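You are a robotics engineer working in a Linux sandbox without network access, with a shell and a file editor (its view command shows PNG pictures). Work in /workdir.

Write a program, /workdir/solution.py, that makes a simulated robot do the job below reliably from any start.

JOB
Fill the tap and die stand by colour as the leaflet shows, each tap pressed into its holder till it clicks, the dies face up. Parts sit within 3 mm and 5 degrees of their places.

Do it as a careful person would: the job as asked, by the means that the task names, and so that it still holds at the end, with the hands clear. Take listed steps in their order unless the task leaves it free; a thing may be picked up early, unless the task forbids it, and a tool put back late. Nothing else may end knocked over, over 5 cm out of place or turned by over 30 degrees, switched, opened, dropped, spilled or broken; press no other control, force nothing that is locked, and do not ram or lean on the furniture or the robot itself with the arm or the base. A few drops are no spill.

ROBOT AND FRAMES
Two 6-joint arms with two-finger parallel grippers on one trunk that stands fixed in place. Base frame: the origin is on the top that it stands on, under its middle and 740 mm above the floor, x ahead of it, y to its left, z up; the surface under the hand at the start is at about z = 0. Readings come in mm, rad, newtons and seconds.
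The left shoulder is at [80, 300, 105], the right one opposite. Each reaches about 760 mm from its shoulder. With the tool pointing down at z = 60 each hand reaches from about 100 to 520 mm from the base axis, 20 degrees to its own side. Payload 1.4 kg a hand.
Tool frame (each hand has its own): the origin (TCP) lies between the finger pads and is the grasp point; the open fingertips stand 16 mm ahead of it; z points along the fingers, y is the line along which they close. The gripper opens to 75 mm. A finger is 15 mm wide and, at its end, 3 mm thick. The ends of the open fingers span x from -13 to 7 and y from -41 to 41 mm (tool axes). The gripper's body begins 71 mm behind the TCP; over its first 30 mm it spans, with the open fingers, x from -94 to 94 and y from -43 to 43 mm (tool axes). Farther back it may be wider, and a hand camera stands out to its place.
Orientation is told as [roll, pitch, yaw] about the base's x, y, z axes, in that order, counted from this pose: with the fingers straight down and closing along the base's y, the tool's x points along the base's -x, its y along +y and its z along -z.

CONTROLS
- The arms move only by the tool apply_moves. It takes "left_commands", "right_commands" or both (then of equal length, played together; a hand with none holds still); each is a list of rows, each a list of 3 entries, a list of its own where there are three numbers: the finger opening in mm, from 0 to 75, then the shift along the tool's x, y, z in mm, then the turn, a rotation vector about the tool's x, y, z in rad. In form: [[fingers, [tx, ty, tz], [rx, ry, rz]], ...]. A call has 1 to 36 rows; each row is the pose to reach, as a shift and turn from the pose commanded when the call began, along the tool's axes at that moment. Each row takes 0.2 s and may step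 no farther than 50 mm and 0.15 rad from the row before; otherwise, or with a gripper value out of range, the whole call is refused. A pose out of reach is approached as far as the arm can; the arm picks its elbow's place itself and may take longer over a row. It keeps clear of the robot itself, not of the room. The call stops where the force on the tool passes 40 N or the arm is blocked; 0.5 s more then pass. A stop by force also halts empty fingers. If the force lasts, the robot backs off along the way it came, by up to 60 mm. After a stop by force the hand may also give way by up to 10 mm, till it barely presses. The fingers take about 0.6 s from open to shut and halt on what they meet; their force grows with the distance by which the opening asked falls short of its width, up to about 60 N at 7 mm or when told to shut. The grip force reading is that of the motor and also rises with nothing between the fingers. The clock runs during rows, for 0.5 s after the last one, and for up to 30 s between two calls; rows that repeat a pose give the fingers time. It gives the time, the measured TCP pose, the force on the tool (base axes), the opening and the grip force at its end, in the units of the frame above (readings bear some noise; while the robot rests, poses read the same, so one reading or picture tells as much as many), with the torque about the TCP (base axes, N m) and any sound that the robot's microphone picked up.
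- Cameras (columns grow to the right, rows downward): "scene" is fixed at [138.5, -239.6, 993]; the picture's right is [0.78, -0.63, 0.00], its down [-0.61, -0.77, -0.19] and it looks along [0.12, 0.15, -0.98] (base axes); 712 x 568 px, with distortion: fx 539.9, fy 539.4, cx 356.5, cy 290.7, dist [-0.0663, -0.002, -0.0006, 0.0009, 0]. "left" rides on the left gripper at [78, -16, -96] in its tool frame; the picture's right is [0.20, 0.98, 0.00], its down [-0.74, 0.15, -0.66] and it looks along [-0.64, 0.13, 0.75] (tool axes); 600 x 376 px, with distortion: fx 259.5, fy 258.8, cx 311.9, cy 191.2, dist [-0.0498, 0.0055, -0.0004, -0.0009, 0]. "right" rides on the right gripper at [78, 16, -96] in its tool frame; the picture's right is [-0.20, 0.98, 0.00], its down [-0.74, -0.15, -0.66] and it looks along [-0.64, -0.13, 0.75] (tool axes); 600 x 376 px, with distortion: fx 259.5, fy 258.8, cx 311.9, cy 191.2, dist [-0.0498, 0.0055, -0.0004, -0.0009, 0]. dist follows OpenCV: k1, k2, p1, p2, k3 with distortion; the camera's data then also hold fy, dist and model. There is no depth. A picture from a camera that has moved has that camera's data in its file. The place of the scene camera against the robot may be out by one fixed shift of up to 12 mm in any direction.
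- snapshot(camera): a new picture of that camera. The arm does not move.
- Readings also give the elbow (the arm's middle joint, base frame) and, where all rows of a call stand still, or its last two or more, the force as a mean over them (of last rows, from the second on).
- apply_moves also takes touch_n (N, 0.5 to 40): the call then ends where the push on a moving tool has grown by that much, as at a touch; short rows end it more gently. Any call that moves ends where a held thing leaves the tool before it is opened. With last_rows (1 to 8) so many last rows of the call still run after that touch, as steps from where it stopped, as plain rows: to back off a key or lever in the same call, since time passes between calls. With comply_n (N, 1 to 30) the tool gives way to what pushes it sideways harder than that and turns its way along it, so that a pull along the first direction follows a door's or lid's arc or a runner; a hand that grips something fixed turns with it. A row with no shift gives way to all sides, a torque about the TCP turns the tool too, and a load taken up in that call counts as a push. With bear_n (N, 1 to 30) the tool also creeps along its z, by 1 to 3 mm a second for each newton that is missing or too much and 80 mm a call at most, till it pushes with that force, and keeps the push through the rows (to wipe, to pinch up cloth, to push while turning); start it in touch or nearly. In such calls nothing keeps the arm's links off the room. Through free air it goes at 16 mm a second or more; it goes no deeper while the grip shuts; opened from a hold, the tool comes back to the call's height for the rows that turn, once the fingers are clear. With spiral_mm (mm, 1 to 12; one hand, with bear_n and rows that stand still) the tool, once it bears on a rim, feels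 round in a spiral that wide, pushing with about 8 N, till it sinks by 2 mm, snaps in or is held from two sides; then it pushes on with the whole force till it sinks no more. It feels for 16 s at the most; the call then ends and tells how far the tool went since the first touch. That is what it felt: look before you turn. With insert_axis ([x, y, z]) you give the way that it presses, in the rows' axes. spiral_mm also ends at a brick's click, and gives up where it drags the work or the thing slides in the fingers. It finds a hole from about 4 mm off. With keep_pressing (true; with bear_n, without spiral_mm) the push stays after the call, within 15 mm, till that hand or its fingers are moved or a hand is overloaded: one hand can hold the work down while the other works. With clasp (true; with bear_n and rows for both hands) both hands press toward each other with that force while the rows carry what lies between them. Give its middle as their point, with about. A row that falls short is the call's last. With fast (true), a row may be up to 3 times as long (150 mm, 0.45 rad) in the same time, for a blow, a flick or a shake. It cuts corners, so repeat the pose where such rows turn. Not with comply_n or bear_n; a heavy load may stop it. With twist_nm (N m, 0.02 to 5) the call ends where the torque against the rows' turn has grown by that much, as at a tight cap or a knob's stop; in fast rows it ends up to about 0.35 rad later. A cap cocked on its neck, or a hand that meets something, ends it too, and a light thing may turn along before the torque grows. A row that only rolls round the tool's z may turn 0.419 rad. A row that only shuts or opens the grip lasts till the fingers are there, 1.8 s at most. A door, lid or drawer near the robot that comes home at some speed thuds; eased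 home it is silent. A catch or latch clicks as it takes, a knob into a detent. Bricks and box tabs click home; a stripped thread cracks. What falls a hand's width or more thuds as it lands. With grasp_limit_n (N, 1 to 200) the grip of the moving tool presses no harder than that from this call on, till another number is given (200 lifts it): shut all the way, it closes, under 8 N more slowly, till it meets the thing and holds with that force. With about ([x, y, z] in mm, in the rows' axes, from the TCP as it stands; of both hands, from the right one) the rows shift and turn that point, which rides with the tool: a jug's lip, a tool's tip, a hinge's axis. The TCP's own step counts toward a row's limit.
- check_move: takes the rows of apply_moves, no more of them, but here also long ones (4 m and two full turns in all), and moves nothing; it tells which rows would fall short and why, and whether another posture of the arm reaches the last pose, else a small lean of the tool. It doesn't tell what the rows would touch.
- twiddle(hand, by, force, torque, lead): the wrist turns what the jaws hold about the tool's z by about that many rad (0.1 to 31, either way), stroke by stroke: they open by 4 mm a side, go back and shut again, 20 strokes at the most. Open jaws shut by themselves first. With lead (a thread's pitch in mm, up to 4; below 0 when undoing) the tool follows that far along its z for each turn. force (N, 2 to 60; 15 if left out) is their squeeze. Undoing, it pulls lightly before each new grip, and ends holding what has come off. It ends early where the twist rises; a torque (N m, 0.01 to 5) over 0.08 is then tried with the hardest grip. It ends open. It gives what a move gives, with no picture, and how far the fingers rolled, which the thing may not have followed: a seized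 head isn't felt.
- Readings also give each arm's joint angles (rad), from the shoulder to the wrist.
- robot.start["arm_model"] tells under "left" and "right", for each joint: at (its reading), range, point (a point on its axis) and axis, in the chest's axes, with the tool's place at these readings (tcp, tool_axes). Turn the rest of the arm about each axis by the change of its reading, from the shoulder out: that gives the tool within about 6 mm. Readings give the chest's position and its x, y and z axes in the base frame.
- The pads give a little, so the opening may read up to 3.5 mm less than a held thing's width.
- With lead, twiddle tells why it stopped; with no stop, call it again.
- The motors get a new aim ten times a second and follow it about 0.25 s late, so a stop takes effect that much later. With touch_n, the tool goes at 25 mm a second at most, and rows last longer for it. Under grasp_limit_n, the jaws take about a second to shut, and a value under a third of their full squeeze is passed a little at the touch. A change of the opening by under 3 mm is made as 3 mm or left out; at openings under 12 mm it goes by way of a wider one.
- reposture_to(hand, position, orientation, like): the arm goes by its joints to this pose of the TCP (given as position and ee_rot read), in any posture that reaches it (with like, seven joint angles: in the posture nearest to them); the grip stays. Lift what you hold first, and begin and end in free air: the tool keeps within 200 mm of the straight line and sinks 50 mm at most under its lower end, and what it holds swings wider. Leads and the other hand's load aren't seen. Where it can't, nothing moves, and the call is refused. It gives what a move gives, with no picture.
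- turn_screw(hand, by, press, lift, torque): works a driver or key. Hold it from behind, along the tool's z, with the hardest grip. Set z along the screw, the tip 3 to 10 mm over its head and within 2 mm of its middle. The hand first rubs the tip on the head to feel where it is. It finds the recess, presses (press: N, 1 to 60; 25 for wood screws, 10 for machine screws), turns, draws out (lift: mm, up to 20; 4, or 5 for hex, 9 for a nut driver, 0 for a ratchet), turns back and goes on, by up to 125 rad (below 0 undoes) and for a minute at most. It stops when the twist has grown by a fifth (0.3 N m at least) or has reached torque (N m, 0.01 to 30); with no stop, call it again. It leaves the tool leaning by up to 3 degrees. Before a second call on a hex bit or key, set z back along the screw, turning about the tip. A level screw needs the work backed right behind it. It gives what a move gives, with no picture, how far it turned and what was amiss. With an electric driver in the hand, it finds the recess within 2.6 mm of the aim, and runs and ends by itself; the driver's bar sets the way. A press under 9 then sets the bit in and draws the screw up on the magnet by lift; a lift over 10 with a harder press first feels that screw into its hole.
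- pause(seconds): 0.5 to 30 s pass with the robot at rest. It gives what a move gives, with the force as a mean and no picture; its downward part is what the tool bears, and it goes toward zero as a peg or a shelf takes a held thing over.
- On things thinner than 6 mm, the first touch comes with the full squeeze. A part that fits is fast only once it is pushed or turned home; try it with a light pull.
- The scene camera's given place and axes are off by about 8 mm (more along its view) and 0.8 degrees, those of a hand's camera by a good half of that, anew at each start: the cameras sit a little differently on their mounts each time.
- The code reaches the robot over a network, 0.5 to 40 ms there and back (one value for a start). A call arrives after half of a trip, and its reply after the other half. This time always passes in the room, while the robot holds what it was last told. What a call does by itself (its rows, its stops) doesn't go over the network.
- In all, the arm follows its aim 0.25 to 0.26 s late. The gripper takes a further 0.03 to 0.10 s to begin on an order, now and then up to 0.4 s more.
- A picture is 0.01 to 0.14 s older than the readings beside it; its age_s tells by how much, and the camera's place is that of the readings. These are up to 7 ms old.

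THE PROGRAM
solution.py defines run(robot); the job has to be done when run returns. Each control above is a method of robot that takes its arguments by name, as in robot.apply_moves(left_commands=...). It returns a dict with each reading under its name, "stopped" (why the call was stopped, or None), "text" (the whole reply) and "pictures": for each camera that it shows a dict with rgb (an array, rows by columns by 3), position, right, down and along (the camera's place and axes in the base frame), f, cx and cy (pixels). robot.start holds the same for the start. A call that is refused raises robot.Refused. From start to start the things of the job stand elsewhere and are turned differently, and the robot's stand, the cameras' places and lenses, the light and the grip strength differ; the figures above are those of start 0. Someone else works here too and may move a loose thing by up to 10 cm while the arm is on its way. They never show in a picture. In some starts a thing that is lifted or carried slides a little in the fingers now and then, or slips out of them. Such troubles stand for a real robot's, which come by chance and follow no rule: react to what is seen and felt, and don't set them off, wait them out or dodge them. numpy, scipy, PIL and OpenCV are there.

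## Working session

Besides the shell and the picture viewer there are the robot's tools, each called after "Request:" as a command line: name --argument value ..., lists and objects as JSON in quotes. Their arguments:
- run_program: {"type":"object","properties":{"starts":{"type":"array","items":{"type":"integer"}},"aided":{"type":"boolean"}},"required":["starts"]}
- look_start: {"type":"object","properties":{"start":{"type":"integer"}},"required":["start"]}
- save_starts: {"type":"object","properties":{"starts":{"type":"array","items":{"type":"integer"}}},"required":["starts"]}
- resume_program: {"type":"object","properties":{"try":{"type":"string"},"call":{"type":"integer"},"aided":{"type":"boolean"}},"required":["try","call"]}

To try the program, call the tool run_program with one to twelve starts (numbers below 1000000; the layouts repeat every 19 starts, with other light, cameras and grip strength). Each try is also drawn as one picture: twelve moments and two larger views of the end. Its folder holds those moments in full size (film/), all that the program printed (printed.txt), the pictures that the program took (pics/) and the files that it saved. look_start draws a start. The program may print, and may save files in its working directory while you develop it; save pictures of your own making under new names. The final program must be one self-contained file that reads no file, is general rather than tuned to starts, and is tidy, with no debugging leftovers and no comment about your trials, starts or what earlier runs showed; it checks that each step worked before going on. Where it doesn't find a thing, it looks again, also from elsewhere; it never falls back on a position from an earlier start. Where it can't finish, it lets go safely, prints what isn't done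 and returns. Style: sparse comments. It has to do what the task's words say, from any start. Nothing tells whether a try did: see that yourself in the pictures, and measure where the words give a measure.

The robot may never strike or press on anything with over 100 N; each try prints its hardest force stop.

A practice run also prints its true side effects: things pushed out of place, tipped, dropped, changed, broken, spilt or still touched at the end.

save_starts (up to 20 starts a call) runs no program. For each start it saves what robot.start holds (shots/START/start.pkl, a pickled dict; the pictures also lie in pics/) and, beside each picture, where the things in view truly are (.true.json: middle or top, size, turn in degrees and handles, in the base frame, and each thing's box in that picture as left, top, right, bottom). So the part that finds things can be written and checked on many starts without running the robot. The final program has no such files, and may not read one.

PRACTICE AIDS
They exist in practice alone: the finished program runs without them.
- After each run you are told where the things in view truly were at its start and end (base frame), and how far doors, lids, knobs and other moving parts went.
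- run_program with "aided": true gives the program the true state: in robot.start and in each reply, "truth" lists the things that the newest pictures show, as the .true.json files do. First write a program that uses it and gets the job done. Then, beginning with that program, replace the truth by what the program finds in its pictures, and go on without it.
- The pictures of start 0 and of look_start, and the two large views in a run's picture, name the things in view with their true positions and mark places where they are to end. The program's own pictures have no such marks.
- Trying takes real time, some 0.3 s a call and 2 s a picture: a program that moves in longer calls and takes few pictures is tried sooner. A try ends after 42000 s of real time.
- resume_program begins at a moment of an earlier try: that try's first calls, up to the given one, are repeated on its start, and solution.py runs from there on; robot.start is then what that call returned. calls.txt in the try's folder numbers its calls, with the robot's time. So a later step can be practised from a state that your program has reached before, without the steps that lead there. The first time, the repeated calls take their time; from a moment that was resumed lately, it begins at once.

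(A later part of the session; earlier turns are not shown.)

```bash
cd /workdir; ls -la runs/012_start95 runs/012_start96 runs/011_start95; cat runs/012_start95/printed.txt | head -30; cat runs/012_start95/notes.txt | head -250
```

```text
runs/011_start95:
total 37228
drwxr-xr-x  4 agent agent     4096 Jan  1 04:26 .
drwxr-xr-x 19 agent agent     4096 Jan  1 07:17 ..
-rw-r--r--  1 agent agent    15148 Jan  1  1970 calls.txt
drwxr-xr-x  2 agent agent     4096 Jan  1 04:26 film
-rw-r--r--  1 agent agent  1478235 Jan  1  1970 film.png
-rw-r--r--  1 agent agent 36484380 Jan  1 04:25 log.pkl
-rw-r--r--  1 agent agent     9424 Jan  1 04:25 notes.txt
drwxr-xr-x  2 agent agent     4096 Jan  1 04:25 pics
-rw-r--r--  1 agent agent       14 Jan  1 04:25 printed.txt
-rw-r--r--  1 agent agent    28301 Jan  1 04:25 shown.pkl
-rw-r--r--  1 agent agent    74383 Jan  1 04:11 solution.py

runs/012_start95:
total 4248
drwxr-xr-x  4 agent agent    4096 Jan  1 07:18 .
drwxr-xr-x 19 agent agent    4096 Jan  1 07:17 ..
-rw-r--r--  1 agent agent    2942 Jan  1  1970 calls.txt
drwxr-xr-x  2 agent agent    4096 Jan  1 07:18 film
-rw-r--r--  1 agent agent 1348621 Jan  1  1970 film.png
-rw-r--r--  1 agent agent 2857847 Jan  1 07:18 log.pkl
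-rw-r--r--  1 agent agent       1 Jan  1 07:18 notes.txt
-rw-r--r--  1 agent agent   31132 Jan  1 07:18 out.pkl
drwxr-xr-x  2 agent agent    4096 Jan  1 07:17 pics
-rw-r--r--  1 agent agent      13 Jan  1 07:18 printed.txt
-rw-r--r--  1 agent agent       5 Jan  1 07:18 shown.pkl
-rw-r--r--  1 agent agent   73623 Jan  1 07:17 solution.py

runs/012_start96:
total 4208
drwxr-xr-x  4 agent agent    4096 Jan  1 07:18 .
drwxr-xr-x 19 agent agent    4096 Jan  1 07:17 ..
-rw-r--r--  1 agent agent    2940 Jan  1  1970 calls.txt
drwxr-xr-x  2 agent agent    4096 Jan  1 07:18 film
-rw-r--r--  1 agent agent 1307665 Jan  1  1970 film.png
-rw-r--r--  1 agent agent 2858085 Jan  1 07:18 log.pkl
-rw-r--r--  1 agent agent       1 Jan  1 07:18 notes.txt
-rw-r--r--  1 agent agent   31132 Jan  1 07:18 out.pkl
drwxr-xr-x  2 agent agent    4096 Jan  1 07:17 pics
-rw-r--r--  1 agent agent      13 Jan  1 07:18 printed.txt
-rw-r--r--  1 agent agent       5 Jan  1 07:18 shown.pkl
-rw-r--r--  1 agent agent   73623 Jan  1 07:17 solution.py
real time 86
```

Request:
run_program --starts '[95]' --aided true

```text
start 95: the program ran to its end; ended at 586 s after 515 calls; force stops 1, the hardest at 74 N; side effects: tr tap18 is still touched; picture: runs/013_start95/film.png
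truly, at the start (base frame, mm): yellow tap holder middle [290.0, -361.0, 23.0], turned 132.0 degrees; yellow banded die middle [612.0, 63.0, 6.0], turned -15.0 degrees; red tap holder middle [514.0, -192.0, 23.0], turned -66.0 degrees; red banded die middle [226.0, 153.0, 7.0], turned -102.0 degrees; green tap holder middle [177.0, -210.0, 23.0], turned 175.0 degrees; green banded die middle [418.0, 154.0, 9.0], turned 21.0 degrees; blue tap holder middle [508.0, -326.0, 23.0], turned -82.0 degrees; blue banded die middle [186.0, 59.0, 11.0], turned -77.0 degrees; yellow ringed tap middle [393.0, 54.0, 49.0], turned -82.0 degrees; red ringed tap middle [264.0, 36.0, 54.0], turned -82.0 degrees; green ringed tap middle [457.0, 63.0, 61.0], turned -82.0 degrees; blue ringed tap middle [329.0, 45.0, 64.0], turned -82.0 degrees; knurled nut middle [357.0, 388.0, 86.0], turned -90.0 degrees; scrap tray middle [357.0, 261.0, 15.0], turned -90.0 degrees; chaser middle [333.0, 409.0, 45.0], turned -135.0 degrees; pipe guide middle [357.0, 433.0, 77.0], turned -90.0 degrees
truly, at the end (base frame, mm): yellow tap holder middle [407.0, -50.0, 29.0], turned 158.0 degrees; yellow banded die middle [347.0, -50.0, 27.0], turned -5.0 degrees; red tap holder middle [407.0, -115.0, 29.0], turned -27.0 degrees; red banded die middle [226.0, 153.0, 7.0], turned -102.0 degrees; green tap holder middle [405.0, -187.0, 42.0], turned 157.0 degrees; green banded die middle [418.0, 154.0, 9.0], turned 21.0 degrees; blue tap holder middle [407.0, -254.0, 29.0], turned -71.0 degrees; yellow ringed tap middle [407.0, -50.0, 72.0], turned -83.0 degrees; red ringed tap middle [407.0, -115.0, 77.0], turned -76.0 degrees; green ringed tap middle [380.0, -193.0, 82.0], turned -95.0 degrees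; blue ringed tap middle [328.0, 46.0, 64.0], turned -81.0 degrees; draining block middle [361.0, 51.0, 14.0], turned -81.0 degrees; tap set leaflet middle [667.0, -207.0, 133.0], turned -93.0 degrees; scrap tray middle [357.0, 261.0, 15.0], turned -90.0 degrees
real time 562
```

```bash
cd /workdir; cat runs/013_start95/printed.txt; cat runs/013_start95/notes.txt | cut -c1-220
```

```text
real time 562
  42 yellow die left (yaw -35 tilt 34) 9.8 [345.1 -51.7  22. ]
  45   spot 1.0 70 [-1.5  0.9  0.5]
  47   spot 0.97 68 [-1.9 -0.5  1.2]
  49     pulse [-1.9 -2.1 -3.6] [  0.    0.   10.3  -6.1 -14.6   0. ] [ -1.6  -3.4   8.9  -8.8 -11.1  -1.1]
  50     pulse [-2.  -1.5 -3.4] [  0.    0.    9.   -3.5 -11.9   0. ] [-0.1  1.7 11.8 -4.9 -7.6 -0.3]
  51     pulse [ 0.1 -1.   2.2] [ 0.   0.  -5.8  3.5 -4.9  0. ] [-1.3 -0.5 -6.6  1.  -6.8 -0.1]
  51   at grasp [ 1.1 -0.6  0.3]
  52   spot 0.94 66 [-1.3  0.5  1.4]
  53   gap 28.8 60.2
  54   in hand 0.94 45 [0. 0. 0.] [-10.4  -3.5   7.1]
  58   in hand 0.95 45 [-0.   0.1 -0.1] [ -5.4 -11.    3.9]
  58   stand 0.86 142 [-1.6 -0.5  1.3]
  58   ERR [ 4.1  2.2 -1.3] rim [343.3 -52.   27.3]
  58   miss [-1.5 -5.   0. ] 4.0 tilt 1.1
  60     pulse [-0.2 -1.2  0.6] [ 0.  -6.2  0.  -3.3 -4.5  0. ] [ 0.7 -2.8  0.5 -6.9 -5.9 -1.2]
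  61     pulse [-0.   0.8  0.3] [ 0.  -3.9  0.   2.6  2.3  0. ] [-0.   0.6 -0.3  0.1  1.3  0. ]
  62     pulse [-0.3  0.7  0.4] [ 0.  -4.4  0.   2.9  0.   0. ] [ 0.1 -0.7  0.4  1.9 -0.2  0.2]
  63   in hand 0.97 46 [-0.   0.1 -0.1] [ -4.5 -10.    3.2]
  63   stand 0.84 140 [-1.4 -0.5  1. ]
  63   ERR [ 3.3  1.5 -1.4] rim [343.6 -52.   27. ]
  63   miss [0.2 0.1 0. ] 1.59 tilt 0.4
  64   lower -5 [-0.6  0.3 -2.7] lag [-0.2 16.5 -2.4 -4.7  0.8  0.4] [-0.2  1.1  0.6]
  65   lower -9 [-0.7  0.4 -3.2] lag [-0.1 24.6 -1.8 -4.8  0.9 -0.2] [-1.1  2.6  2.2]
  68   TRUE yellow banded die [347. -50.  27.] tilt 0 [22. 33.]
  69   seated? 1.0 59 0.84 [ 0.6 -0.4 -0.5] 1.1
  69 yellow holder right (yaw 8 tilt 10) 2.5 [404.9 -51.9   6. ]
  72   spot 0.85 68 [-0.8  0.3  0.6]
  74   spot 0.87 65 [-0.5 -0.7  0.6]
  75   at grasp [ 0.4 -0.5  0. ]
  76   spot 0.8 60 [-0.5  0.   0.6]
  77   gap 36.8 60.3
  78   in hand 0.85 41 [-0.  -0.1  0.2] [-1.8  1.1  0.3]
  81   in hand 0.84 41 [ 0.  -0.1  0.1] [ 3.   1.3 -0.5]
  81   stand 0.96 80 [-1.3  1.2 -0.3]
  81   ERR [ 2.9  0.9 -0.7] rim [403.8 -50.8  25.7]
  81   miss [0.5 2.8 0. ] -11.42 tilt 0.3
  83     pulse [1.9 1.6 0.3] [ 0.  -3.2  0.  -8.5  0.   0. ] [-0.8 -1.1  0.1 -8.5  1.4 -1.5]
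  84     pulse [-0.4  0.8  0.2] [ 0.   0.   0.   0.  -4.3  0. ] [-2.   0.   0.2  0.1 -0.4 -0.5]
  85     pulse [-0.8  1.5  0.2] [ 0.   0.   0.   0.  -8.1  0. ] [-1.6  0.1 -0.1 -0.1 -0.5  0.2]
  86     pulse [-1.2  1.9  0.2] [  0.    0.    0.    0.  -10.9   0. ] [-0.5 -0.   0.1  0.  -6.5 -0.3]
  87     pulse [-0.6  1.1  0.2] [ 0.   0.   0.   0.  -5.9  0. ] [-1.1  0.1  0.1 -0.1 -2.   0.4]
  88   in hand 0.66 32 [-0.   0.3  0.1] [-4.2  1.5  0.7]
  88   stand 0.97 72 [-0.2 -0.3  0. ]
  88   ERR [ 1.9  2.  -0.9] rim [404.8 -52.3  26. ]
  88   miss [ 1.2 -1.3  0. ] 1.62 tilt 0.8
  89     pulse [ 1.2 -1.3  0.3] [ 0.  -3.5  0.   0.   8.5  0. ] [-0.2 -0.1 -0.1  0.   9.3 -0.1]
  90     pulse [ 0.7 -0.6  0.3] [ 0.  -3.4  0.   0.   4.2  0. ] [ 0.8 -0.4  0.3  0.4  5.4 -0.5]
  91   SLID 0.74 39 [ 5.8  1.3 -3.2] [-10.2 131.3   2.6]
  91   stand 0.99 72 [-0.5  0.3 -0.2]
  91   ERR [ 6.   2.8 -2.9] rim [404.5 -51.8  25.8]
  91   miss [5.8 4.2 0. ] -0.76 tilt 7.3
  93     pulse [5.3 1.5 1.5] [  0.  -16.    0.  -17.9   8.8   0. ] [ -1.  -18.3   2.3 -14.1   8.3  -1.5]
  94     pulse [1.4 1.4 0.1] [ 0.   0.   0.  -6.9 -1.7  0. ] [ -0.5   0.2   0.2 -15.1  -1.4  -0.3]
  95     pulse [-1.9 -1.   0.1] [ 0.   0.   0.   7.6 -1.4  0. ] [-1.7 -0.3  0.3  9.  -2.1 -0.3]
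  96     pulse [-0.6  1.5  0.1] [ 0.   0.   0.   0.  -7.4  0. ] [-0.3 -0.1 -0.3 -0.7 -4.9  0.3]
  97     pulse [-0.3  0.6  0.1] [ 0.   0.   0.   0.  -3.4  0. ] [-0.2  0.1 -0.   0.2 -3.4 -0.5]
  98   in hand 0.56 28 [-0.3 -0.4  0.2] [ 1.1 -7.9 -0.6]
  98   stand 0.98 69 [-0.1 -0.4 -0.1]
  98   ERR [ 4.5  3.5 -1.8] rim [404.9 -52.5  25.9]
  98   miss [-0.  -0.7  0. ] 0.6 tilt 0.4
  99   lower -5 [0.1 0.9 1.1] lag [-1.2 20.6 -5.5 -5.5 -1.1 -0.5] [-1.8 -1.6 -1.6]
 100   lower -9 [0. 1. 1.] lag [-0.5 30.3 -5.4 -4.6  0.6  0.2] [-2.7 -1.4  2.6]
 101   lower -12 [0.  0.9 0.8] lag [-0.  37.2 -5.5 -4.4  0.5 -0.1] [-3.  -1.3  2.8]
 102   nudge [-0.6  0.7  0.7]
 103   in hand 0.62 33 [-0.3  0.1  0. ] [-2.2 -8.5  0.9]
 103   stand 0.98 65 [-0.5 -0.5 -0.9]
 103   ERR [ 5.5  3.5 -2.1] rim [404.5 -52.7  25.1]
 106   SLID 0.73 35 [-5.8 -1.   3.2] [   2.4 -131.    -1.1]
 106   stand 0.96 69 [-0.5 -0.2  0.2]
 106   ERR [ 1.9  1.8 -1.1] rim [404.5 -52.2  26.2]
 106   miss [-5.5 -3.8  0. ] 2.35 tilt 7.1
 108     pulse [-2.  -0.7 -1.1] [ 0.  11.7  0.   7.3 -2.9  0. ] [-2.5 12.5 -7.5 11.2 -6.1  1.2]
 109     pulse [-1.4  0.6 -0.5] [ 0.   4.9  0.   2.7 -6.2  0. ] [-1.1  0.4 -0.4 -0.5 -6.8  0.5]
 110     pulse [-1.  -0.3 -0.4] [ 0.   4.7  0.   3.5 -1.8  0. ] [-1.2  0.2 -0.1  4.8 -4.4 -0.5]
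 111   in hand 0.69 33 [-0.  -0.1  0. ] [ 2.2  0.5 -0.4]
 111   stand 0.96 78 [-0.4  0.  -0.3]
 111   ERR [ 1.9  1.7 -0.8] rim [404.4 -52.1  25.7]
 111   miss [0.3 0.3 0. ] -2.59 tilt 0.3
 112   lower -5 [-0.5 -0.1 -1.9] lag [-1.2 14.2 -4.4  0.8 -0.5 -0.5] [-3.3 -1.9 -2.4]
 113   lower -9 [-0.6  0.4 -6.4] lag [-1.5 10.1  0.1  0.4  0.3  0.2] [-3.8 -2.9 -3.9]
 114   sink 12 [ -0.4   0.5 -18.3] lag [  3.4 -39.3  17.4 -15.6  14.1  13.2] [ 4.2  2.9 -1.3] False
 115   sink 19 [  0.8  -0.6 -18.3] lag [ -2.3 -30.2  30.1 -31.4  14.4 -14.2] [ 3.7  3.5 -0.1] False
 116   sink 24 [ -0.3   0.8 -18.8] lag [  3.4 -23.4  37.6 -42.   14.6  15.4] [3.5 1.8 2.9] False
 119   TRUE yellow tap holder [407. -51.  29.] tilt 0 [ 6. 52.]
 120   seated? 0.69 47 0.87 [-1.5 -1.4  3. ] 0.5
 120 red holder right (yaw 12 tilt 20) 3.1 [ 404.3 -117.1    6. ]
 122   spot 0.81 60 [-1.6  1.4 -0.1]
 124   spot 0.77 57 [-1.6  3.3 -0.5]
 126     pulse [-0.1 -0.9 -4.7] [0.  8.5 0.  0.  4.6 0. ] [-1.4 21.8  0.5 -1.8  5.1 -1.7]
 127     pulse [0.7 1.  7.4] [  0.  -13.4   0.    0.   -4.3   0. ] [-2.5 -0.7 -0.8  1.3 -6.2  0.6]
 128     pulse [0.6 1.9 6.7] [  0.  -12.3   0.    0.   -9.1   0. ] [ -1.3 -11.5  -1.2   0.5 -11.1  -0.6]
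 128   at grasp [ 0.1  0.4 -0. ]
 129   spot 0.71 53 [-0.5  0.4  0.3]
 130   gap 36.8 60.1
 131   in hand 0.64 34 [ 0.2 -0.1 -0.1] [ 1.7  0.9 -0.6]
 134   in hand 0.65 34 [ 0.1 -0.1 -0.1] [ 3.8 -0.8 -1.4]
 134   stand 0.96 88 [-1.8  2.1  0.7]
 134   ERR [ 4.  -0.2 -1.8] rim [ 402.5 -115.    26.7]
 134   miss [-0.  6.  0.] -2.7 tilt 1.4
 136     pulse [-1.   0.7  0.6] [ 0.  -6.7  0.   2.1 -5.2  0. ] [ -1.4 -13.8   0.4  -1.4  -8.7  -0.5]
 137     pulse [-0.7 -0.5 -0.5] [0.  5.1 0.  2.9 0.  0. ] [ 1.5 -0.   0.2 -0.2  0.9  0.6]
 138     pulse [-0.5 -0.8 -0.5] [0.  4.9 0.  2.9 2.5 0. ] [ 0.3  5.6 -0.   2.9  0.9 -0.4]
 139   in hand 0.63 33 [ 0.3  0.  -0.4] [ 2.3  0.6 -0.8]
 139   stand 0.98 90 [-1.4  2.1 -0.4]
 139   ERR [ 4.   0.3 -0.5] rim [ 403.  -114.9   25.6]
 139   miss [ 1.1 -0.   0. ] -1.37 tilt 0.3
 140     pulse [ 1.1 -0.  -0.3] [ 0.   3.4  0.  -3.5  2.4  0. ] [-0.1  4.7 -0.3 -2.9  0.4 -0.1]
 141   in hand 0.65 35 [ 0.3  0.  -0.3] [ 4.8  2.8 -1.7]
 141   stand 0.97 89 [-1.7  2.  -0. ]
 141   ERR [ 4.4  0.  -0.8] rim [ 402.7 -115.1   26. ]
 141   miss [-0.2 -0.6  0. ] 0.61 tilt 0.4
 142   lower -5 [ 0.3  0.4 -0.2] lag [ 0.2 26.3 -8.  -3.3 -1.6  0.3] [-0.6 -0.7 -1.5]
 143   lower -9 [ 0.1 -0.2 -2. ] lag [ 1.  30.5 -5.4 -5.7 -1.  -0.1] [ 0.  -0.5  0. ]
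 144   lower -12 [-0.1 -0.1 -8.7] lag [-1.5 20.1 -5.2 -0.1 -2.7 -0.6] [-0.5  0.1 -1.1]
 145   sink 12 [  0.7  -1.3 -15.8] lag [ -1.9 -29.5   4.5  -9.5 -17.2   0.2] [ 3.4  1.9 -1.9] False
 146   sink 19 [ -0.3   0.6 -19.2] lag [  2.5  12.1  13.6 -22.  -16.2  14.8] [1.5 0.3 5.3] False
 147   sink 24 [  0.6  -0.9 -19.4] lag [ -2.8  17.   26.8 -39.6 -17.8 -13.5] [ 1.1 -0.7  5.7] False
 150   TRUE red tap holder [ 407. -115.   29.] tilt 0 [ 6. 52.]
 151   seated? 0.92 57 0.82 [-0.8 -0.9  1.8] 0.8
 151 green holder right (yaw 86 tilt 0) 3.4 [ 403.7 -184.     6. ]
 153   spot 0.77 60 [ 0.2 -0.9  0.2]
 155   spot 0.62 49 [ 0.3  0.3 -0.2]
 156   at grasp [ 0.5  0.9 -0.3]
 157   spot 0.67 50 [0.4 0.1 0.2]
 158   gap 37.2 59.7
 159   in hand 0.4 20 [ 0. -0. -0.] [ 5. -1.  0.]
 162   in hand 0.62 30 [-0.4 -0.3  0.6] [-0.1  0.3 -0.1]
 162   stand 0.74 91 [-0.3  0.2 -0.1]
 162   ERR [ 2.9  2.  -0.3] rim [ 403.4 -183.9   25.9]
 162   miss [-2.5 -0.8  0. ] -9.97 tilt 0.6
 164     pulse [ 1.1 -0.8 -0.1] [ 0.   0.   0.  -2.5  5.6  0. ] [-1.5  0.1 -0.5 -0.7  3.5 -1.3]
 165   in hand 0.62 30 [-0.2 -0.2  0.4] [-1.3  2.5 -0.1]
 165   stand 0.71 89 [-1.2  0.8  0.2]
 165   ERR [ 4.   1.3 -0.8] rim [ 402.6 -183.2   26.2]
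 165   miss [-0.4  0.7  0. ] -0.07 tilt 0.4
 166     pulse [-0.4  0.7 -0. ] [ 0.   0.   0.   0.  -3.7  0. ] [-0.3  0.   0.1 -0.  -5.2 -0.2]
 167   SLID 0.69 35 [ 5.6  0.1 -0.1] [-10.3 185.    0.6]
 167   stand 0.73 87 [-1.1  0.6  0.3]
 167   ERR [ 3.9  2.4 -0.8] rim [ 402.6 -183.4   26.3]
 167   miss [2.4 5.3 0. ] -0.43 tilt 10.7
 169     pulse [1.8 1.2 0.8] [ 0.  -9.5  0.  -7.1 -2.6  0. ] [  2.4 -13.9   0.1 -10.4  -4.4   1.7]
 170     pulse [-0.2 -1.4 -0.2] [0.  0.  0.  2.4 5.8 0. ] [-0.8 -0.2  0.1 14.5  4.9 -0.2]
 171     pulse [ 3.5  0.2 -0.2] [  0.    0.    0.  -11.7   4.6   0. ] [ 1.   0.2 -0.4 -9.1  3.6  0.4]
 172     pulse [ 0.9 -0.4 -0.2] [ 0.   0.   0.  -2.5  3.   0. ] [-1.7 -0.  -0.1 -1.9  1.3 -0.1]
 173   in hand 0.57 28 [-0.2  0.1 -0.1] [-3.5 -6.6  0.7]
 173   stand 0.75 89 [-0.7  0.8  0.2]
 173   ERR [ 3.4  2.  -0. ] rim [ 403.1 -183.1   26.2]
 173   miss [0.5 0.3 0. ] -1.35 tilt 0.3
 174   lower -5 [-0.6 -0.6 -1.4] lag [ 0.1 20.1 -5.2  0.3  1.3  0.1] [-0.5 -0.6  0.4]
 175   lower -9 [-0.6 -0.6 -1.6] lag [-0.1 30.9 -4.9  0.4  2.  -0.1] [ 0.  -0.7  2.5]
 176   lower -12 [-0.9 -0.2 -1.6] lag [-1.9 39.2 -4.2 -0.5  0.8  0.1] [-1.7 -0.7  2.6]
 177   nudge [-1.3 -0.1 -1.6]
 178   in hand 0.64 31 [-0.2 -0.1 -0.3] [ -0.2 -12.4   0. ]
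 178   stand 0.73 84 [-1.3  1.5 -0.3]
 178   ERR [4.7 2.4 0.3] rim [ 402.4 -182.5   25.7]
 181   in hand 0.49 23 [-0.2 -0.4 -0.5] [ 8.3 -9.2 -1.7]
 181   stand 0.75 90 [-0.4  1.   0.7]
 181   ERR [ 3.5  2.1 -1.2] rim [ 403.4 -182.9   26.7]
 181   miss [5.  2.8 0. ] 2.06 tilt 1.8
 183     pulse [-0.1  2.7  0.4] [  0.   -5.5   0.   -2.7 -12.2   0. ] [  3.1  -9.    0.1  -1.7 -13.6   1.1]
 184     pulse [ 0.8 -1.2 -0.2] [ 0.   0.   0.  -1.4  6.5  0. ] [-0.4  0.1 -0.5 -0.7  6.5 -0.2]
 185     pulse [ 0.4 -0.8 -0.2] [0. 0. 0. 0. 4. 0.] [ 0.8  0.   0.1 -0.   3.2  0.4]
 186     pulse [ 0.3 -0.4 -0.2] [0.  0.  0.  0.  2.4 0. ] [ 1.3  0.   0.  -0.   2.  -0.4]
 187     pulse [ 0.3 -0.5 -0.2] [0.  0.  0.  0.  2.6 0. ] [ 0.5 -0.1 -0.1  0.1  1.6  0.2]
 188   in hand 0.53 25 [-0.2  0.3 -0.3] [-5.2 -8.4  1.1]
 188   stand 0.76 92 [-0.9  1.9  0.2]
 188   ERR [ 3.6  1.  -0.3] rim [ 402.9 -182.    26.2]
 188   miss [-0.3  0.5  0. ] -1.68 tilt 0.0
 189   lower -5 [-0.2 -0.5 -1.7] lag [-0.7 19.  -4.8 -0.5  1.7 -0. ] [-1.4 -0.5 -1. ]
 190   lower -9 [-0.4 -0.6 -1.8] lag [ 0.5 29.7 -3.7 -1.2  2.5  0.3] [-3.7 -0.9  0.4]
 191   lower -12 [-0.4 -0.6 -2. ] lag [-0.1 38.2 -4.3  0.6  1.8 -0. ] [-2.7 -0.6  1.1]
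 192   nudge [-0.8 -0.5 -2.1]
 193   in hand 0.64 30 [ 0.1 -0.1 -0.4] [-4.  -3.7  0.7]
 193   stand 0.73 84 [-1.5  2.1 -0.6]
 193   ERR [4.2 1.7 0.6] rim [ 402.3 -181.8   25.4]
 196   SLID 0.56 28 [-6.1 -0.   0.4] [   1.3 -188.4   -0. ]
 196   stand 0.75 94 [-1.   2.5  0.6]
 196   ERR [ 3.2 -1.  -0.5] rim [ 402.8 -181.4   26.6]
 196   miss [-2.4 -5.7  0. ] -4.76 tilt 10.0
 198     pulse [-0.3 -1.2 -0.7] [0.  8.5 0.  2.4 4.6 0. ] [-2.7 18.8 -1.1  5.4  8.2 -0.2]
 199     pulse [-0.1  1.8  0.5] [ 0.  -7.1  0.  -1.8 -8.   0. ] [-1.2 -3.9  0.4 -9.4 -7.5  0.2]
 200     pulse [-2.1  0.1  0.4] [ 0.  -4.2  0.   6.8 -4.2  0. ] [-1.3 -1.3 -0.1  5.1 -7.5 -0.5]
 201     pulse [-0.4 -0.3  0.3] [ 0.  -3.1  0.   1.9  0.   0. ] [0.3 0.3 0.  2.6 0.5 0.2]
 202   in hand 0.54 26 [ 0.4  0.3 -0.3] [-4.8  9.1 -0. ]
 202   stand 0.73 93 [-0.4 -0.1  0.1]
 202   ERR [ 2.6  1.5 -0.8] rim [ 403.3 -184.    26.1]
 202   miss [ 1.1 -2.5  0. ] 0.79 tilt 0.7
 203     pulse [ 1.1 -2.5  0.2] [ 0.  0.  0.  0. 13.  0.] [ 0.6  0.5 -0.3  0.7 11.6  0.2]
 204     pulse [ 0.6 -0.8  0.1] [0.  0.  0.  0.  4.5 0. ] [ 0.3  0.2 -0.   0.4  2.3  0.1]
 205     pulse [ 0.5 -0.4  0.1] [0.  0.  0.  0.  2.8 0. ] [ 0.8 -0.4 -0.2 -0.2  3.5 -0.5]
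 206   SLID 0.66 33 [ 3.   0.5 -0.1] [-9.9 96.4 -0. ]
 206   stand 0.73 89 [-1.1  0.8 -0. ]
 206   ERR [ 4.1  1.1 -0.3] rim [ 402.8 -183.    26. ]
 206   miss [1.1 3.5 0. ] 0.11 tilt 6.3
 208     pulse [-0.   0.7  0.6] [ 0.  -8.1  0.   0.  -3.2  0. ] [  0.5 -16.6  -0.3  -1.3  -3.5  -0.1]
 209     pulse [-0.1 -0.2 -0.5] [0.  6.1 0.  0.  1.1 0. ] [ 0.5  1.2  0.  -0.   1.6  0.2]
 210   in hand 0.49 24 [-0.2  0.2  0.1] [-7.5 -3.2  0.7]
 210   stand 0.76 93 [-0.  -0.3 -0.2]
 210   ERR [ 3.   2.7 -0.7] rim [ 403.7 -184.3   25.8]
 210   miss [ 0.9 -1.3  0. ] -2.32 tilt 0.5
 211     pulse [ 0.9 -1.3 -0.5] [ 0.   6.   0.  -1.5  7.4  0. ] [-0.6  8.4 -0.2  0.3  6.1 -0.5]
 212     pulse [ 0.7 -0.6  0.1] [ 0.   0.   0.  -1.4  3.7  0. ] [ 1.1 -0.9  0.  -3.6  4.2  0.5]
 213     pulse [-0.4 -0.6  0. ] [0.  0.  0.  2.  1.7 0. ] [-0.1  0.3  0.2  8.3  1.  -0.3]
 214     pulse [1.7 0.6 0. ] [ 0.   0.   0.  -6.1  0.   0. ] [-0.8 -0.5  0.2 -2.3 -0.9 -0.1]
 215     pulse [1.1 0.4 0. ] [ 0.   0.   0.  -4.1  0.   0. ] [ 0.3  0.6 -0.1 -4.8  0.5  0.2]
 216   SLID 0.59 29 [ 3.9  0.5 -1.5] [ -3.7 100.7   0.7]
 216   stand 0.75 87 [-0.2  0.3 -0.1]
 216   ERR [ 4.3  3.3 -1. ] rim [ 403.6 -183.5   25.9]
 216   miss [1.9 4.2 0. ] -0.71 tilt 5.9
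 218     pulse [-0.7  0.9  0.2] [ 0.  -2.9  0.   0.  -5.1  0. ] [  0.8 -11.   -0.6  -0.6  -5.5   0.2]
 219     pulse [-0.4 -0.5 -0.5] [0.  6.6 0.  2.1 1.7 0. ] [-0.6 12.  -0.1 11.3  1.8 -0.3]
 220     pulse [2.3 1.1 0.3] [ 0.  -3.6  0.  -8.7 -1.2  0. ] [ 0.5 -1.8  0.2 -4.  -1.5  0.1]
 221     pulse [1.4 0.3 0.2] [ 0.   0.   0.  -5.1  1.2  0. ] [-1.   0.3  0.7 -8.6  1.7  0. ]
 222     pulse [-0.8  0.2  0.2] [ 0.  -2.9  0.   2.6 -2.1  0. ] [-0.2 -7.2 -0.1  0.3 -0.4  0.3]
 223   SLID 0.56 27 [-4.  -0.2  1.5] [  -5.5 -103.     1.1]
 223   stand 0.76 93 [-0.2 -0.5  0.3]
 223   ERR [ 3.4  2.9 -1. ] rim [ 403.5 -184.4   26.3]
 223   miss [-2.9 -4.5  0. ] -0.27 tilt 5.9
 224   lower -5 [ 2.1  3.2 -0.3] lag [-0.4 25.  -5.  -0.7  0.9  0.9] [-1.2  1.  -1.2]
 225   lower -9 [ 1.8  3.4 -1.7] lag [-0.7 32.5 -4.8 -0.2  2.1 -0.6] [-2.5 -0.4  1.4]
 226   lower -12 [ 1.7  3.4 -1.9] lag [-1.  40.4 -4.5 -0.5  0.3 -0.5] [-4.1 -1.   1.6]
 227   nudge [ 1.   4.4 -1.8]
 228   in hand 0.52 24 [ 0.1  0.3 -0.1] [-7.4 -2.9  0.8]
 228   stand 0.74 91 [-0.7  0.8 -0.6]
 228   ERR [3.8 1.  0.5] rim [ 403.  -183.1   25.4]
 231   in hand 0.58 28 [-0.2 -0.1  0. ] [-0.7 -5.1  0.2]
 231   stand 0.75 92 [-0.1 -0.   0.5]
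 231   ERR [ 2.7  1.9 -0.9] rim [ 403.6 -184.    26.5]
 231   miss [ 0.1 -1.4  0. ] -2.95 tilt 5.4
 233     pulse [ 0.9  0.2 -0.5] [ 0.   6.2  0.  -3.4  0.   0. ] [-2.1  6.9 -0.6 -3.5  0.  -0.1]
 234     pulse [-0.4  0.5 -0.1] [ 0.   0.   0.   0.  -3.1  0. ] [-0.7 -0.1  0.   0.4 -4.3  0.6]
 235     pulse [-0.3  0.6 -0.1] [ 0.   0.   0.   0.  -3.1  0. ] [-2.  -0.3  0.1  0.1 -3.9 -0.8]
 236     pulse [-0.2  0.6 -0.1] [ 0.  0.  0.  0. -3.  0.] [-0.6  0.7 -1.3  1.  -2.3  0.2]
 237   SLID 0.62 30 [ 9.9  1.7 -5.2] [ -7.2 228.5   2.6]
< truncated lines 236-381 >
....9  1.1  0. ] 0.44 tilt 0.8
 353     pulse [-1.9  1.1  0.1] [ 0.   0.   0.   2.9 -8.1  0. ] [ 0.3 -0.3  0.1  2.9 -5.1 -0.3]
 354     pulse [-0.4  0.6  0.1] [ 0.   0.   0.   0.  -2.8  0. ] [-0.3  0.8 -0.6  0.4 -4.  -0.1]
 355   in hand 0.9 36 [ 0.4  0.  -0.3] [ 1.6  6.2 -0.6]
 355   stand 1.0 19 [-0.8 -0.4 -0.6]
 355   holder 0.72 42 [ 0.1 -0.6  0.4]
 356   witness holder 0.59 28 [0.3 1.2 0.5]
 356   witness tap 0.74 30 [ 0.4  0.1 -2. ]
 356   ERR [-0.6 -0.1  0.1]
 356   miss [-0.  -0.3  0. ] 0.6 tilt 0.7
 357   lower -5 [-0.2  0.3 -3. ] lag [-0.8 24.6 -1.7 -2.2 -0.4 -0.4] [-2.3 -2.3 -1. ]
 358   lower -9 [-0.3  0.3 -3.4] lag [-0.5 30.6  2.6 -6.  -0.2 -0.1] [-3.6 -2.3  1.3]
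 359   lower -12 [-0.4  0.3 -3.5] lag [-0.1 40.7 -2.  -2.2  0.2 -0.1] [-3.8 -2.8  4.1]
 360   nudge [-1.9 -1.  -9.6]
 361   in hand 0.9 36 [ 0.5  0.1 -0.3] [ 0.2  6.4 -0.1]
 361   stand 1.0 20 [-1.2 -0.7 -1.1]
 361   holder 0.75 29 [ 0.6 -0.1  0.3]
 362   witness holder 0.51 18 [-0.1  1.5  0.1]
 362   ERR [ 1.1  0.7 -1.6]
 363   sink 12 [ -0.1  -0.5 -13. ] lag [ -7.4 -29.8  24.9 -26.2 -21.8 -10.2] [2.1 1.7 1.8] False
 364   sink 19 [ -0.4  -0.2 -22.1] lag [ -6.7 -30.8  18.3 -19.6 -20.   -1.7] [3.1 2.  1.8] False
 365   sink 24 [ -0.3  -0.3 -22.3] lag [ -3.9 -20.3  20.5 -23.8 -15.  -12.3] [2.5 3.4 2.4] False
 366   press 10 [ -1.7  -0.3 -24.2] tilt 1.2 [ 0.6 -0.3  7.5] False
 366   TRUE yellow ringed tap [406. -51.  73.] tilt 2 [ 29. 118.]
 367   press 16 [ -3.7  -0.7 -25.6] tilt 0.8 [ 0.6  0.9 15.5] False
 367   TRUE yellow ringed tap [406. -51.  73.] tilt 2 [ 29. 117.]
 368 REMARK None ['heard: snap']
 368   press 22 [ -5.4  -2.  -28. ] tilt 0.3 [ 1.4  0.8 19.2] False
 368   TRUE yellow ringed tap [406. -51.  72.] tilt 2 [ 28. 117.]
 369   press 27 [ -7.   -2.6 -33.9] tilt 0.5 [ 0.9 -0.4 23.9] False
 369   TRUE yellow ringed tap [406. -51.  72.] tilt 1 [ 28. 116.]
 370   press 32 [ -8.1  -2.  -35.3] tilt 0.8 [ 0.7 -0.3 31.1] False
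 370   TRUE yellow ringed tap [406. -51.  72.] tilt 1 [ 28. 116.]
 371   press 36 [ -8.5  -1.8 -35.8] tilt 0.9 [ 0.3 -0.9 34.2] False
 371   TRUE yellow ringed tap [406. -51.  72.] tilt 1 [ 28. 116.]
 375   TRUE yellow ringed tap [407. -50.  72.] tilt 0 [ 28. 116.]
 376   seated? 0.9 31 0.85 [2.3 0.7 1.4] 0.6
 376 red tap right (yaw 22 tilt 20) 2.5 [ 404.4 -117.1   24. ]
 379   spot 0.84 31 [-1.2  0.2  0.1]
 381   spot 0.77 29 [-1.3 -0.8  0.1]
 382   at grasp [-0.4 -0.9  0. ]
 383   spot 0.75 29 [-0.8 -0.9  0.1]
 384   gap 12.4 60.3
 385   in hand 0.86 35 [-0.1 -0.  -0.1] [ 0.3  0.1 -0.1]
 389   in hand 0.94 38 [-0.1  0.1  0.1] [-0.2  1.2  0. ]
 389   stand 0.88 22 [-0.7 -0.1 -0.3]
 389   holder 0.93 52 [ 0.  -0.   0.4]
 390   witness holder 0.91 50 [-1.1 -1.4  0.6]
 390   witness tap 0.9 38 [ 1.1  0.4 -0.7]
 390   ERR [0.1 0.5 0.4]
 390   miss [1.3 1.2 0. ] -6.06 tilt 0.3
 392     pulse [-1.  -1.1 -0.1] [0.  0.  0.  4.2 1.9 0. ] [-0.1 -1.1 -0.4  6.2  4.1  0.8]
 393     pulse [ 0.8 -0.4 -0.1] [ 0.   0.   0.  -1.5  2.8  0. ] [-1.2  0.1  0.2 -1.   1.9  0.9]
 394   in hand 0.95 38 [-0.   0.1  0.1] [ 0.1  1.4 -0.1]
 394   stand 0.96 26 [-1.2  1.6 -0.6]
 394   holder 0.93 51 [-0.2 -0.3  0.4]
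 395   witness holder 0.91 51 [-1.  -2.   0.8]
 395   witness tap 0.91 38 [ 1.6  0.6 -1.4]
 395   ERR [-0.5  0.1  0.1]
 395   miss [-1.1  1.6  0. ] -0.37 tilt 0.1
 396     pulse [-1.1  1.6 -0.1] [ 0.   0.   0.   0.  -7.4  0. ] [ 0.7 -0.1 -0.3 -0.  -7.6 -0.5]
 397     pulse [-0.7  0.7 -0.1] [ 0.   0.   0.   0.  -3.7  0. ] [-0.8 -0.3  0.1  0.2 -7.   0.6]
 398     pulse [ 0.  -0.6 -0.1] [0. 0. 0. 0. 2. 0.] [-0.8 -0.  -0.2 -0.   0.2 -0.4]
 399   in hand 0.94 38 [-0.1  0.1  0.1] [-0.5  0.8  0.2]
 399   stand 0.93 25 [-0.5  0.3 -0.2]
 399   holder 0.94 53 [-0.2 -0.3  0.5]
 400   witness holder 0.93 52 [-2.   0.1  0.3]
 400   witness tap 0.92 38 [ 1.5  0.6 -0.9]
 400   ERR [-0.  -0.4  1. ]
 400   miss [ 0.5 -1.4  0. ] -0.49 tilt 0.5
 401     pulse [ 0.5 -1.4 -0.1] [0. 0. 0. 0. 6. 0.] [ 1.8  0.   0.   0.   6.2 -0. ]
 402     pulse [ 0.8 -1.8 -0.1] [0.  0.  0.  0.  7.7 0. ] [-0.4 -0.   0.3  0.2  7.1 -0.2]
 403   in hand 0.95 38 [-0.   0.1  0.1] [-0.5  1.2  0.2]
 403   stand 0.96 26 [-1.2  1.9 -0.6]
 403   holder 0.88 49 [-0.2 -0.5  0.5]
 404   witness holder 0.91 51 [-1.1 -1.4  0.2]
 404   witness tap 0.94 39 [ 1.4  0.5 -1.4]
 404   ERR [-0.5  0.   1. ]
 404   miss [-0.8  1.5  0. ] -0.55 tilt 0.1
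 405     pulse [-0.8  1.5 -0.1] [ 0.   0.   0.   0.  -6.7  0. ] [-0.8  0.  -0.  -0.1 -7.6 -0.5]
 406     pulse [-0.7  1.1 -0.1] [ 0.   0.   0.   0.  -5.2  0. ] [ 1.7  0.1 -0.3 -0.2 -5.7 -0.6]
 407     pulse [ 0.2 -0.7 -0.1] [0.  0.  0.  0.  2.7 0. ] [ 0.7 -0.3  0.  -0.4  2.1  1.4]
 408     pulse [ 0.6 -1.7 -0.1] [0. 0. 0. 0. 7. 0.] [-0.2  0.1  0.1 -0.   5.9  0.8]
 409   in hand 0.94 38 [-0.1  0.1  0.2] [-0.3  0.6  0.1]
 409   stand 0.96 25 [-2.   2.1  0.1]
 409   holder 0.91 51 [ 0.1 -0.   0.4]
 410   witness holder 0.94 52 [-1.8 -0.4  0.3]
 410   witness tap 0.91 38 [ 1.4  0.5 -1.1]
 410   ERR [-1.2  0.   1.3]
 410   miss [-0.6  0.1  0. ] -0.23 tilt 0.3
 411   lower -5 [-0.2 -0.4 -6.5] lag [-0.6 14.4 -2.2 -3.2  0.6  0.5] [-2.1 -0.7 -1.2]
 412   lower -9 [-0.2 -0.4 -8.7] lag [ 0.  18.7 -1.7 -2.6  0.2  0.4] [-1.2 -0.5 -1.5]
 413   sink 12 [ -0.2  -0.6 -11.4] lag [  0.9 -27.4  20.9 -27.1   7.7  13.9] [3.3 0.6 1.3] False
 414   sink 19 [  0.3  -2.2 -17.3] lag [ -4.9 -24.6  21.5 -29.2 -18.1 -11.2] [2.8 2.2 0.1] False
 415   sink 24 [ -0.6   0.  -23.1] lag [  0.7  16.3  22.  -28.4 -21.3  14.3] [ 0.5 -1.7  0.9] False
 416   press 10 [ -1.6  -1.2 -25.2] tilt 0.9 [-0.3 -1.1  8.9] False
 416   TRUE red ringed tap [ 406. -115.   78.] tilt 1 [ 29. 127.]
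 417   press 16 [ -2.6  -2.2 -26.4] tilt 1.2 [ 0.6  0.4 14. ] False
 417   TRUE red ringed tap [ 406. -115.   78.] tilt 1 [ 29. 127.]
 418 REMARK None ['heard: snap']
 418   press 22 [ -4.3  -3.1 -28.1] tilt 1.6 [ 1.8 -1.2 19.3] False
 418   TRUE red ringed tap [ 406. -115.   77.] tilt 1 [ 28. 126.]
 419   press 27 [ -6.9  -3.6 -33. ] tilt 2.4 [ 1.9 -0.1 23.1] False
 419   TRUE red ringed tap [ 406. -115.   77.] tilt 0 [ 28. 126.]
 420   press 32 [ -7.6  -3.9 -34.9] tilt 2.7 [ 0.3 -1.  29. ] False
 420   TRUE red ringed tap [ 406. -115.   77.] tilt 0 [ 28. 126.]
 421   press 36 [ -8.1  -3.7 -38.5] tilt 3.2 [ 1.6 -0.5 33.3] False
 421   TRUE red ringed tap [ 406. -115.   77.] tilt 0 [ 28. 126.]
 425   TRUE red ringed tap [ 407. -115.   77.] tilt 0 [ 28. 126.]
 426   seated? 0.84 27 0.84 [2.1 1.1 1. ] 0.4
 426 green tap right (yaw 42 tilt 34) 5.4 [ 403.8 -184.1   24. ]
 429   spot 0.85 32 [-3.   3.8 -0.1]
 431   spot 0.84 33 [-2.5  3.6 -0.2]
 432   at grasp [-0.2  0.3  0.6]
 433   spot 0.84 33 [-2.4  3.4 -0.3]
 434   gap 16.4 59.2
 435   in hand 0.86 34 [-1.1  0.6  0.6] [-5.3 -7.2  3.6]
 439   in hand 0.89 36 [-0.3 -0.3  0.6] [ 1.6 -2.9 -1.1]
 439   stand 0.93 13 [0. 0. 0.]
 439   holder 0.22 4 [-1.5  0.5 -0.3]
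 440   witness holder 0.24 12 [-3.  -8.1  1.4]
 440   ERR [  3.3   6.  -13.3]
 440   miss [ 0.3 -2.1  0. ] -11.81 tilt 0.6
 442     pulse [-4.9 -5.2 -2.1] [ 0.  19.5  0.  20.1 13.   0. ] [ 4.5  0.1 -1.7  2.   3.1  0.6]
 443     pulse [-4.  -7.2 -2.1] [ 0.  20.5  0.  19.5 21.3  0. ] [ 2.   7.  -9.2  6.9  5.  -0. ]
 444     pulse [-4.4 -6.8 -2.1] [ 0.  20.5  0.  20.3 19.1  0. ] [  0.7   9.8 -11.    7.3   0.7  -0. ]
 445     pulse [-5.  -7.  -2.1] [ 0.  19.3  0.  22.2 19.4  0. ] [  3.8  11.4 -15.4  13.1   7.4  -0.1]
 446     pulse [-5.1 -6.6 -2.1] [ 0.  19.7  0.  22.  17.5  0. ] [  4.7  14.9 -17.   10.8   6.8   0.3]
 447   in hand 0.87 35 [ 2.8 -1.3 -1.2] [ 9.5 20.  -6.6]
 447   stand 1.0 9 [0. 0. 0.]
 447   holder 0.12 2 [-2.3 -0.5 -0.4]
 448   witness holder 0.24 12 [-2.9 -7.3  0.7]
 448   ERR [  2.8   4.5 -12.3]
 448   miss [-3.  -4.9  0. ] -9.8 tilt 2.0
 450     pulse [-3.9 -3.7 -2.1] [ 0.  20.9  0.  15.7  9.1  0. ] [  3.3  24.  -25.3  10.9   3.6   1.6]
 451     pulse [-6.4 -6.4 -2. ] [ 0.  16.7  0.  26.1 16.1  0. ] [ 1.6  2.  -1.2  1.3  0.7 -1.6]
 452     pulse [-6.3 -6.7 -1.9] [ 0.  15.8  0.  25.9 17.1  0. ] [-0.8  3.2 -3.3  2.4  0.2  0.6]
 453     pulse [-6.5 -6.4 -1.9] [ 0.  15.3  0.  26.2 16.   0. ] [ 0.5  0.3 -0.2 -0.2  0.5  0.1]
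 454     pulse [-6.6 -6.6 -1.9] [ 0.  15.2  0.  26.6 16.3  0. ] [-0.3  3.  -3.6  2.8 -0.9 -0. ]
 455   in hand 0.82 33 [ 3.8 -1.3 -1.5] [ 8.4 25.  -6. ]
 455   stand 0.0 0 [0. 0. 0.]
 455   holder 0.0 0 [0. 0. 0.]
 456   witness holder 0.4 14 [-2.6 -6.2  0.2]
 456   ERR [  2.4   4.4 -11.5]
 456   miss [-5.8 -6.3  0. ] -9.01 tilt 0.7
 458     pulse [-6.9 -4.8 -2. ] [ 0.  16.3  0.  26.   9.8  0. ] [ 0.1  7.3 -6.7  6.2  3.4  0. ]
 459     pulse [-7.  -4.  -1.8] [ 0.  14.6  0.  25.5  6.6  0. ] [ 1.8  6.2 -7.7  6.7  0.3  0.6]
 460     pulse [-6.8 -4.6 -1.8] [ 0.  14.3  0.  25.3  9.   0. ] [  0.3   8.5 -11.2   9.   -0.3  -0.7]
 461     pulse [-6.9 -4.7 -1.8] [ 0.  14.3  0.  25.7  9.4  0. ] [ -0.1   8.3 -10.9  10.2   0.   -0.1]
 462     pulse [-6.6 -4.6 -1.7] [ 0.  14.4  0.  24.7  9.2  0. ] [  1.4  23.9 -28.2  14.    0.5   0.8]
 463   in hand 0.78 31 [ 4.7 -1.4 -2.1] [ 8.5 31.  -6.1]
 463   stand 0.0 0 [0. 0. 0.]
 463   holder 0.12 1 [-0.1 -0.  -0. ]
 464   witness holder 0.39 16 [-2.5 -5.  -0.1]
 464   ERR [  0.9   5.1 -11.2]
 464   miss [-8.4 -5.6  0. ] -8.69 tilt 0.5
 466     pulse [-8.8 -4.3 -1.8] [ 0.  13.   0.  31.4  5.7  0. ] [ 0.4  5.9 -5.3  5.   0.8  2. ]
 467     pulse [-8.6 -4.4 -1.7] [ 0.  11.5  0.  30.8  6.3  0. ] [  0.4   8.1 -10.    8.4   1.3   0.1]
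 468     pulse [-8.7 -4.3 -1.6] [ 0.  11.1  0.  30.9  5.7  0. ] [ 1.3  7.1 -8.8  7.7  0.1 -0.3]
 469     pulse [-8.5 -4.7 -1.6] [ 0.  10.8  0.  30.7  7.4  0. ] [ -0.1   9.9 -13.6  12.5   0.1  -0.1]
 470     pulse [-8.3 -4.6 -1.6] [ 0.  11.2  0.  29.7  7.2  0. ] [  2.3  11.2 -14.5  12.1   0.1   0.5]
 471   SLID 0.88 37 [13.9 -0.5 -9. ] [  0.6 241.9   2.8]
 471   stand 0.0 0 [0. 0. 0.]
 471   holder 0.0 0 [0. 0. 0.]
 472   witness holder 0.42 13 [-2.1 -5.3 -0.3]
 472   ERR [ 1.5  5.  -9.4]
 472   miss [ 3.1 -2.4  0. ] -8.15 tilt 11.9
 474     pulse [ 3.9 -0.3 -1.8] [  0.   26.7   0.  -12.7   6.1   0. ] [  3.4  21.8 -17.7  -0.5   2.4   2.2]
 475     pulse [-0.1 -2.6 -1.7] [ 0.  19.6  0.   3.4  9.8  0. ] [ -3.3  28.3 -27.2   6.9  -0.3  -0.2]
 476     pulse [-5.1 -3.  -1.7] [ 0.  13.1  0.  20.5  5.1  0. ] [ -0.6  18.5 -22.8  19.2   0.5  -0.3]
 477     pulse [-5.6 -2.7 -1.7] [ 0.  12.3  0.  21.5  3.5  0. ] [  3.5  19.9 -23.6  17.7   1.    0.7]
 478     pulse [-6.1 -4.1 -1.6] [ 0.  10.8  0.  24.7  8.1  0. ] [-0.1  5.1 -6.3  6.   0.  -0. ]
 479   in hand 0.89 37 [ 3.5 -0.4 -3. ] [ 2.1 27.6 -1.6]
 479   stand 0.0 0 [0. 0. 0.]
 479   holder 0.0 0 [0. 0. 0.]
 480   witness holder 0.44 14 [-1.1 -5.2 -0.8]
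 480   ERR [ -1.1   4.2 -10. ]
 480   miss [-2.  -2.1  0. ] -7.61 tilt 4.1
 481   lower -5 [16.8  8.8  9.8] lag [-4.3 25.3 10.  19.3 -0.4 -1.4] [-1.3 -0.5  8.4]
 482   lower -9 [32.1 14.3  5.7] lag [-0.4 24.6  5.2 29.5  1.8  0.4] [0.  0.1 7.8]
 483   lower -12 [45.8 18.5  0.6] lag [ 0.7 25.5 -3.3 31.   0.   0.2] [1.2 0.3 6.3]
 484   nudge [44.1 18.8 -1.8]
 485   SLID 0.96 37 [ 25.9   0.2 -49.2] [ -0.1 460.2   0.4]
 485   stand 0.0 0 [0. 0. 0.]
 485   holder 0.0 0 [0. 0. 0.]
 486   witness holder 0.35 11 [-1.  -5.2 -0.8]
 486   ERR [  5.9   5.5 -10.8]
 489   in hand 0.91 35 [0.1 0.1 0.2] [ 0.3 -0.3 -0.6]
 489   stand 0.0 0 [0. 0. 0.]
 489   holder 0.0 0 [0. 0. 0.]
 490   witness holder 0.3 11 [-1.2 -5.8 -0.8]
 490   ERR [  3.3   4.  -14.1]
 490   miss [ 9.4 -0.7  0. ] -13.9 tilt 27.4
 492     pulse [ 9.4  0.8 -2.2] [  0.   52.7   0.  -47.9  10.6   0. ] [ -1.   33.6  -0.1 -50.6   2.7  -0.3]
 493     pulse [ 0.3 -1.1 -2.1] [ 0.  25.6  0.   0.   6.   0. ] [ 0.5 13.2 -8.6 -0.4 -0.3  0.2]
 494     pulse [-1.5 -2.  -2. ] [ 0.  18.2  0.  11.1  7.4  0. ] [ -1.   19.7 -15.4   0.4  -2.3   1.4]
 495     pulse [-4.6 -3.2 -2. ] [ 0.   8.7  0.  29.2  8.7  0. ] [ -0.9   8.1 -12.5  15.4  -1.4  -1.4]
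 496     pulse [-4.7 -3.  -1.9] [ 0.   7.9  0.  28.8  7.5  0. ] [  0.3   8.  -14.   18.2   0.9   0.5]
 497   in hand 0.79 31 [ 0.3 -0.4 -5.7] [ 2.  33.6 -6.4]
 497   stand 0.0 0 [0. 0. 0.]
 497   holder 0.0 0 [0. 0. 0.]
 498   witness holder 0.36 13 [-0.8 -4.8 -0.4]
 498   ERR [  0.6   5.8 -12.1]
 498   miss [ 0.8 -0.5  0. ] -10.69 tilt 2.9
 500     pulse [ 3.5  0.8 -2.3] [  0.   39.3   0.  -19.6   1.2   0. ] [  0.1  32.6  -4.1 -37.6   2.    0.3]
 501     pulse [-3.6 -1.  -2.1] [ 0.  13.8  0.  21.6  0.   0. ] [  0.6  18.4 -17.3   7.5  -2.9  -0.1]
 502     pulse [-5.9 -2.4 -2.1] [ 0.   0.  16.2 14.9  3.4  0. ] [-1.8 -9.1  0.2 21.  11.3 -0.3]
 503     pulse [-3.   0.4 -1.8] [ 0.  13.2  0.  15.1 -6.   0. ] [ 0.6 10.1 -7.6  1.7 -1.7  0.3]
 504     pulse [-4.1 -0.6 -1.7] [ 0.   7.9  0.  22.9 -3.   0. ] [ 0.5  9.4 -8.3  3.8 -1.7  0. ]
 505   SLID 0.84 33 [  3.2  -0.4 -24.4] [  3.9 223.9  -9.8]
 505   stand 0.0 0 [0. 0. 0.]
 505   holder 0.0 0 [0. 0. 0.]
 506   witness holder 0.26 13 [ 1.7 -9.9  2.1]
 506   ERR [  3.9   4.9 -13.1]
 506   miss [12.7  5.4  0. ] -9.73 tilt 11.3
 508     pulse [ 3.7  4.5 -1.5] [  0.   42.5 -21.3   0.  -18.6   0. ] [  0.2  16.3 -24.   19.3  -4.7  -1.5]
 509     pulse [ 1.1  3.  -1.7] [  0.   28.7   0.  -14.6 -14.9   0. ] [ 1.2  4.9 -0.2 -4.9 -3.3 -1.8]
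 510     pulse [ 0.7  2.2 -1.6] [  0.   24.7   0.   -9.7 -10.7   0. ] [-3.1  6.3  0.6 -5.8 -9.5 -6.4]
 511     pulse [-0.   2.4 -1.4] [  0.   19.9   0.   -5.7 -13.    0. ] [-0.2 -4.1  0.3 10.2 -4.6 -4.1]
 512     pulse [ 1.3  2.7 -1.2] [  0.   23.    0.  -15.8 -12.3   0. ] [  1.3  13.1  -1.  -11.7  -3.4  -5.1]
 513   SLID 0.82 32 [ -2.   -0.8 -21.4] [  1.9 208.  -11.4]
 513   stand 0.0 0 [0. 0. 0.]
 513   holder 0.0 0 [0. 0. 0.]
 514   witness holder 0.46 16 [-0.9 -3.9 -0.8]
 514   ERR [ -8.    1.7 -33.9]
 514   miss [19.7 10.7  0. ] -7.71 tilt 12.5
 515 REMARK stopped in row 4 (right hand): the force on the tool passed its limit at 74 N (the readings are from after the stop); the commanded pose is now the measured one ['stops so far: 1, the hardest at 74 N', 'stopp
 515 SNAG the arm was stopped
 515 Traceback (most recent call last):
  File "solution.py", line 1778, in run
    save_state(job); job.fill(s)
                     ~~~~~~~~^^^
  File "solution.py", line 1711, in fill
    self.put(move.target)
    ~~~~~~~~^^^^^^^^^^^^^
  File "solution.py", line 1605, in put
    self.insert()
    ~~~~~~~~~~~^^
  File "solution.py", line 1654, in insert
    rim, held = self.align(forward * ahead + sideways * cross(UP, ahead))
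                ~~~~~~~~~~^^^^^^^^^^^^^^^^^^^^^^^^^^^^^^^^^^^^^^^^^^^^^^^
  File "solution.py", line 1642, in align
    arm.slide(self.upright(held, goal + UP))
    ~~~~~~~~~^^^^^^^^^^^^^^^^^^^^^^^^^^^^^^^
  File "solution.py", line 816, in slide
    self.follow([self.q + self.readings_for(q) - self.readings_for(path[0]) for q in path[1:]], free)
    ~~~~~~~~~~~^^^^^^^^^^^^^^^^^^^^^^^^^^^^^^^^^^^^^^^^^^^^^^^^^^^^^^^^^^^^^^^^^^^^^^^^^^^^^^^^^^^^^^
  File "solution.py", line 791, in follow
    self.send(aims + aims[-1:])
    ~~~~~~~~~^^^^^^^^^^^^^^^^^^
  File "solution.py", line 778, in send
    raise Snag("the arm was stopped")
<run_path>.Snag: the arm was stopped
```

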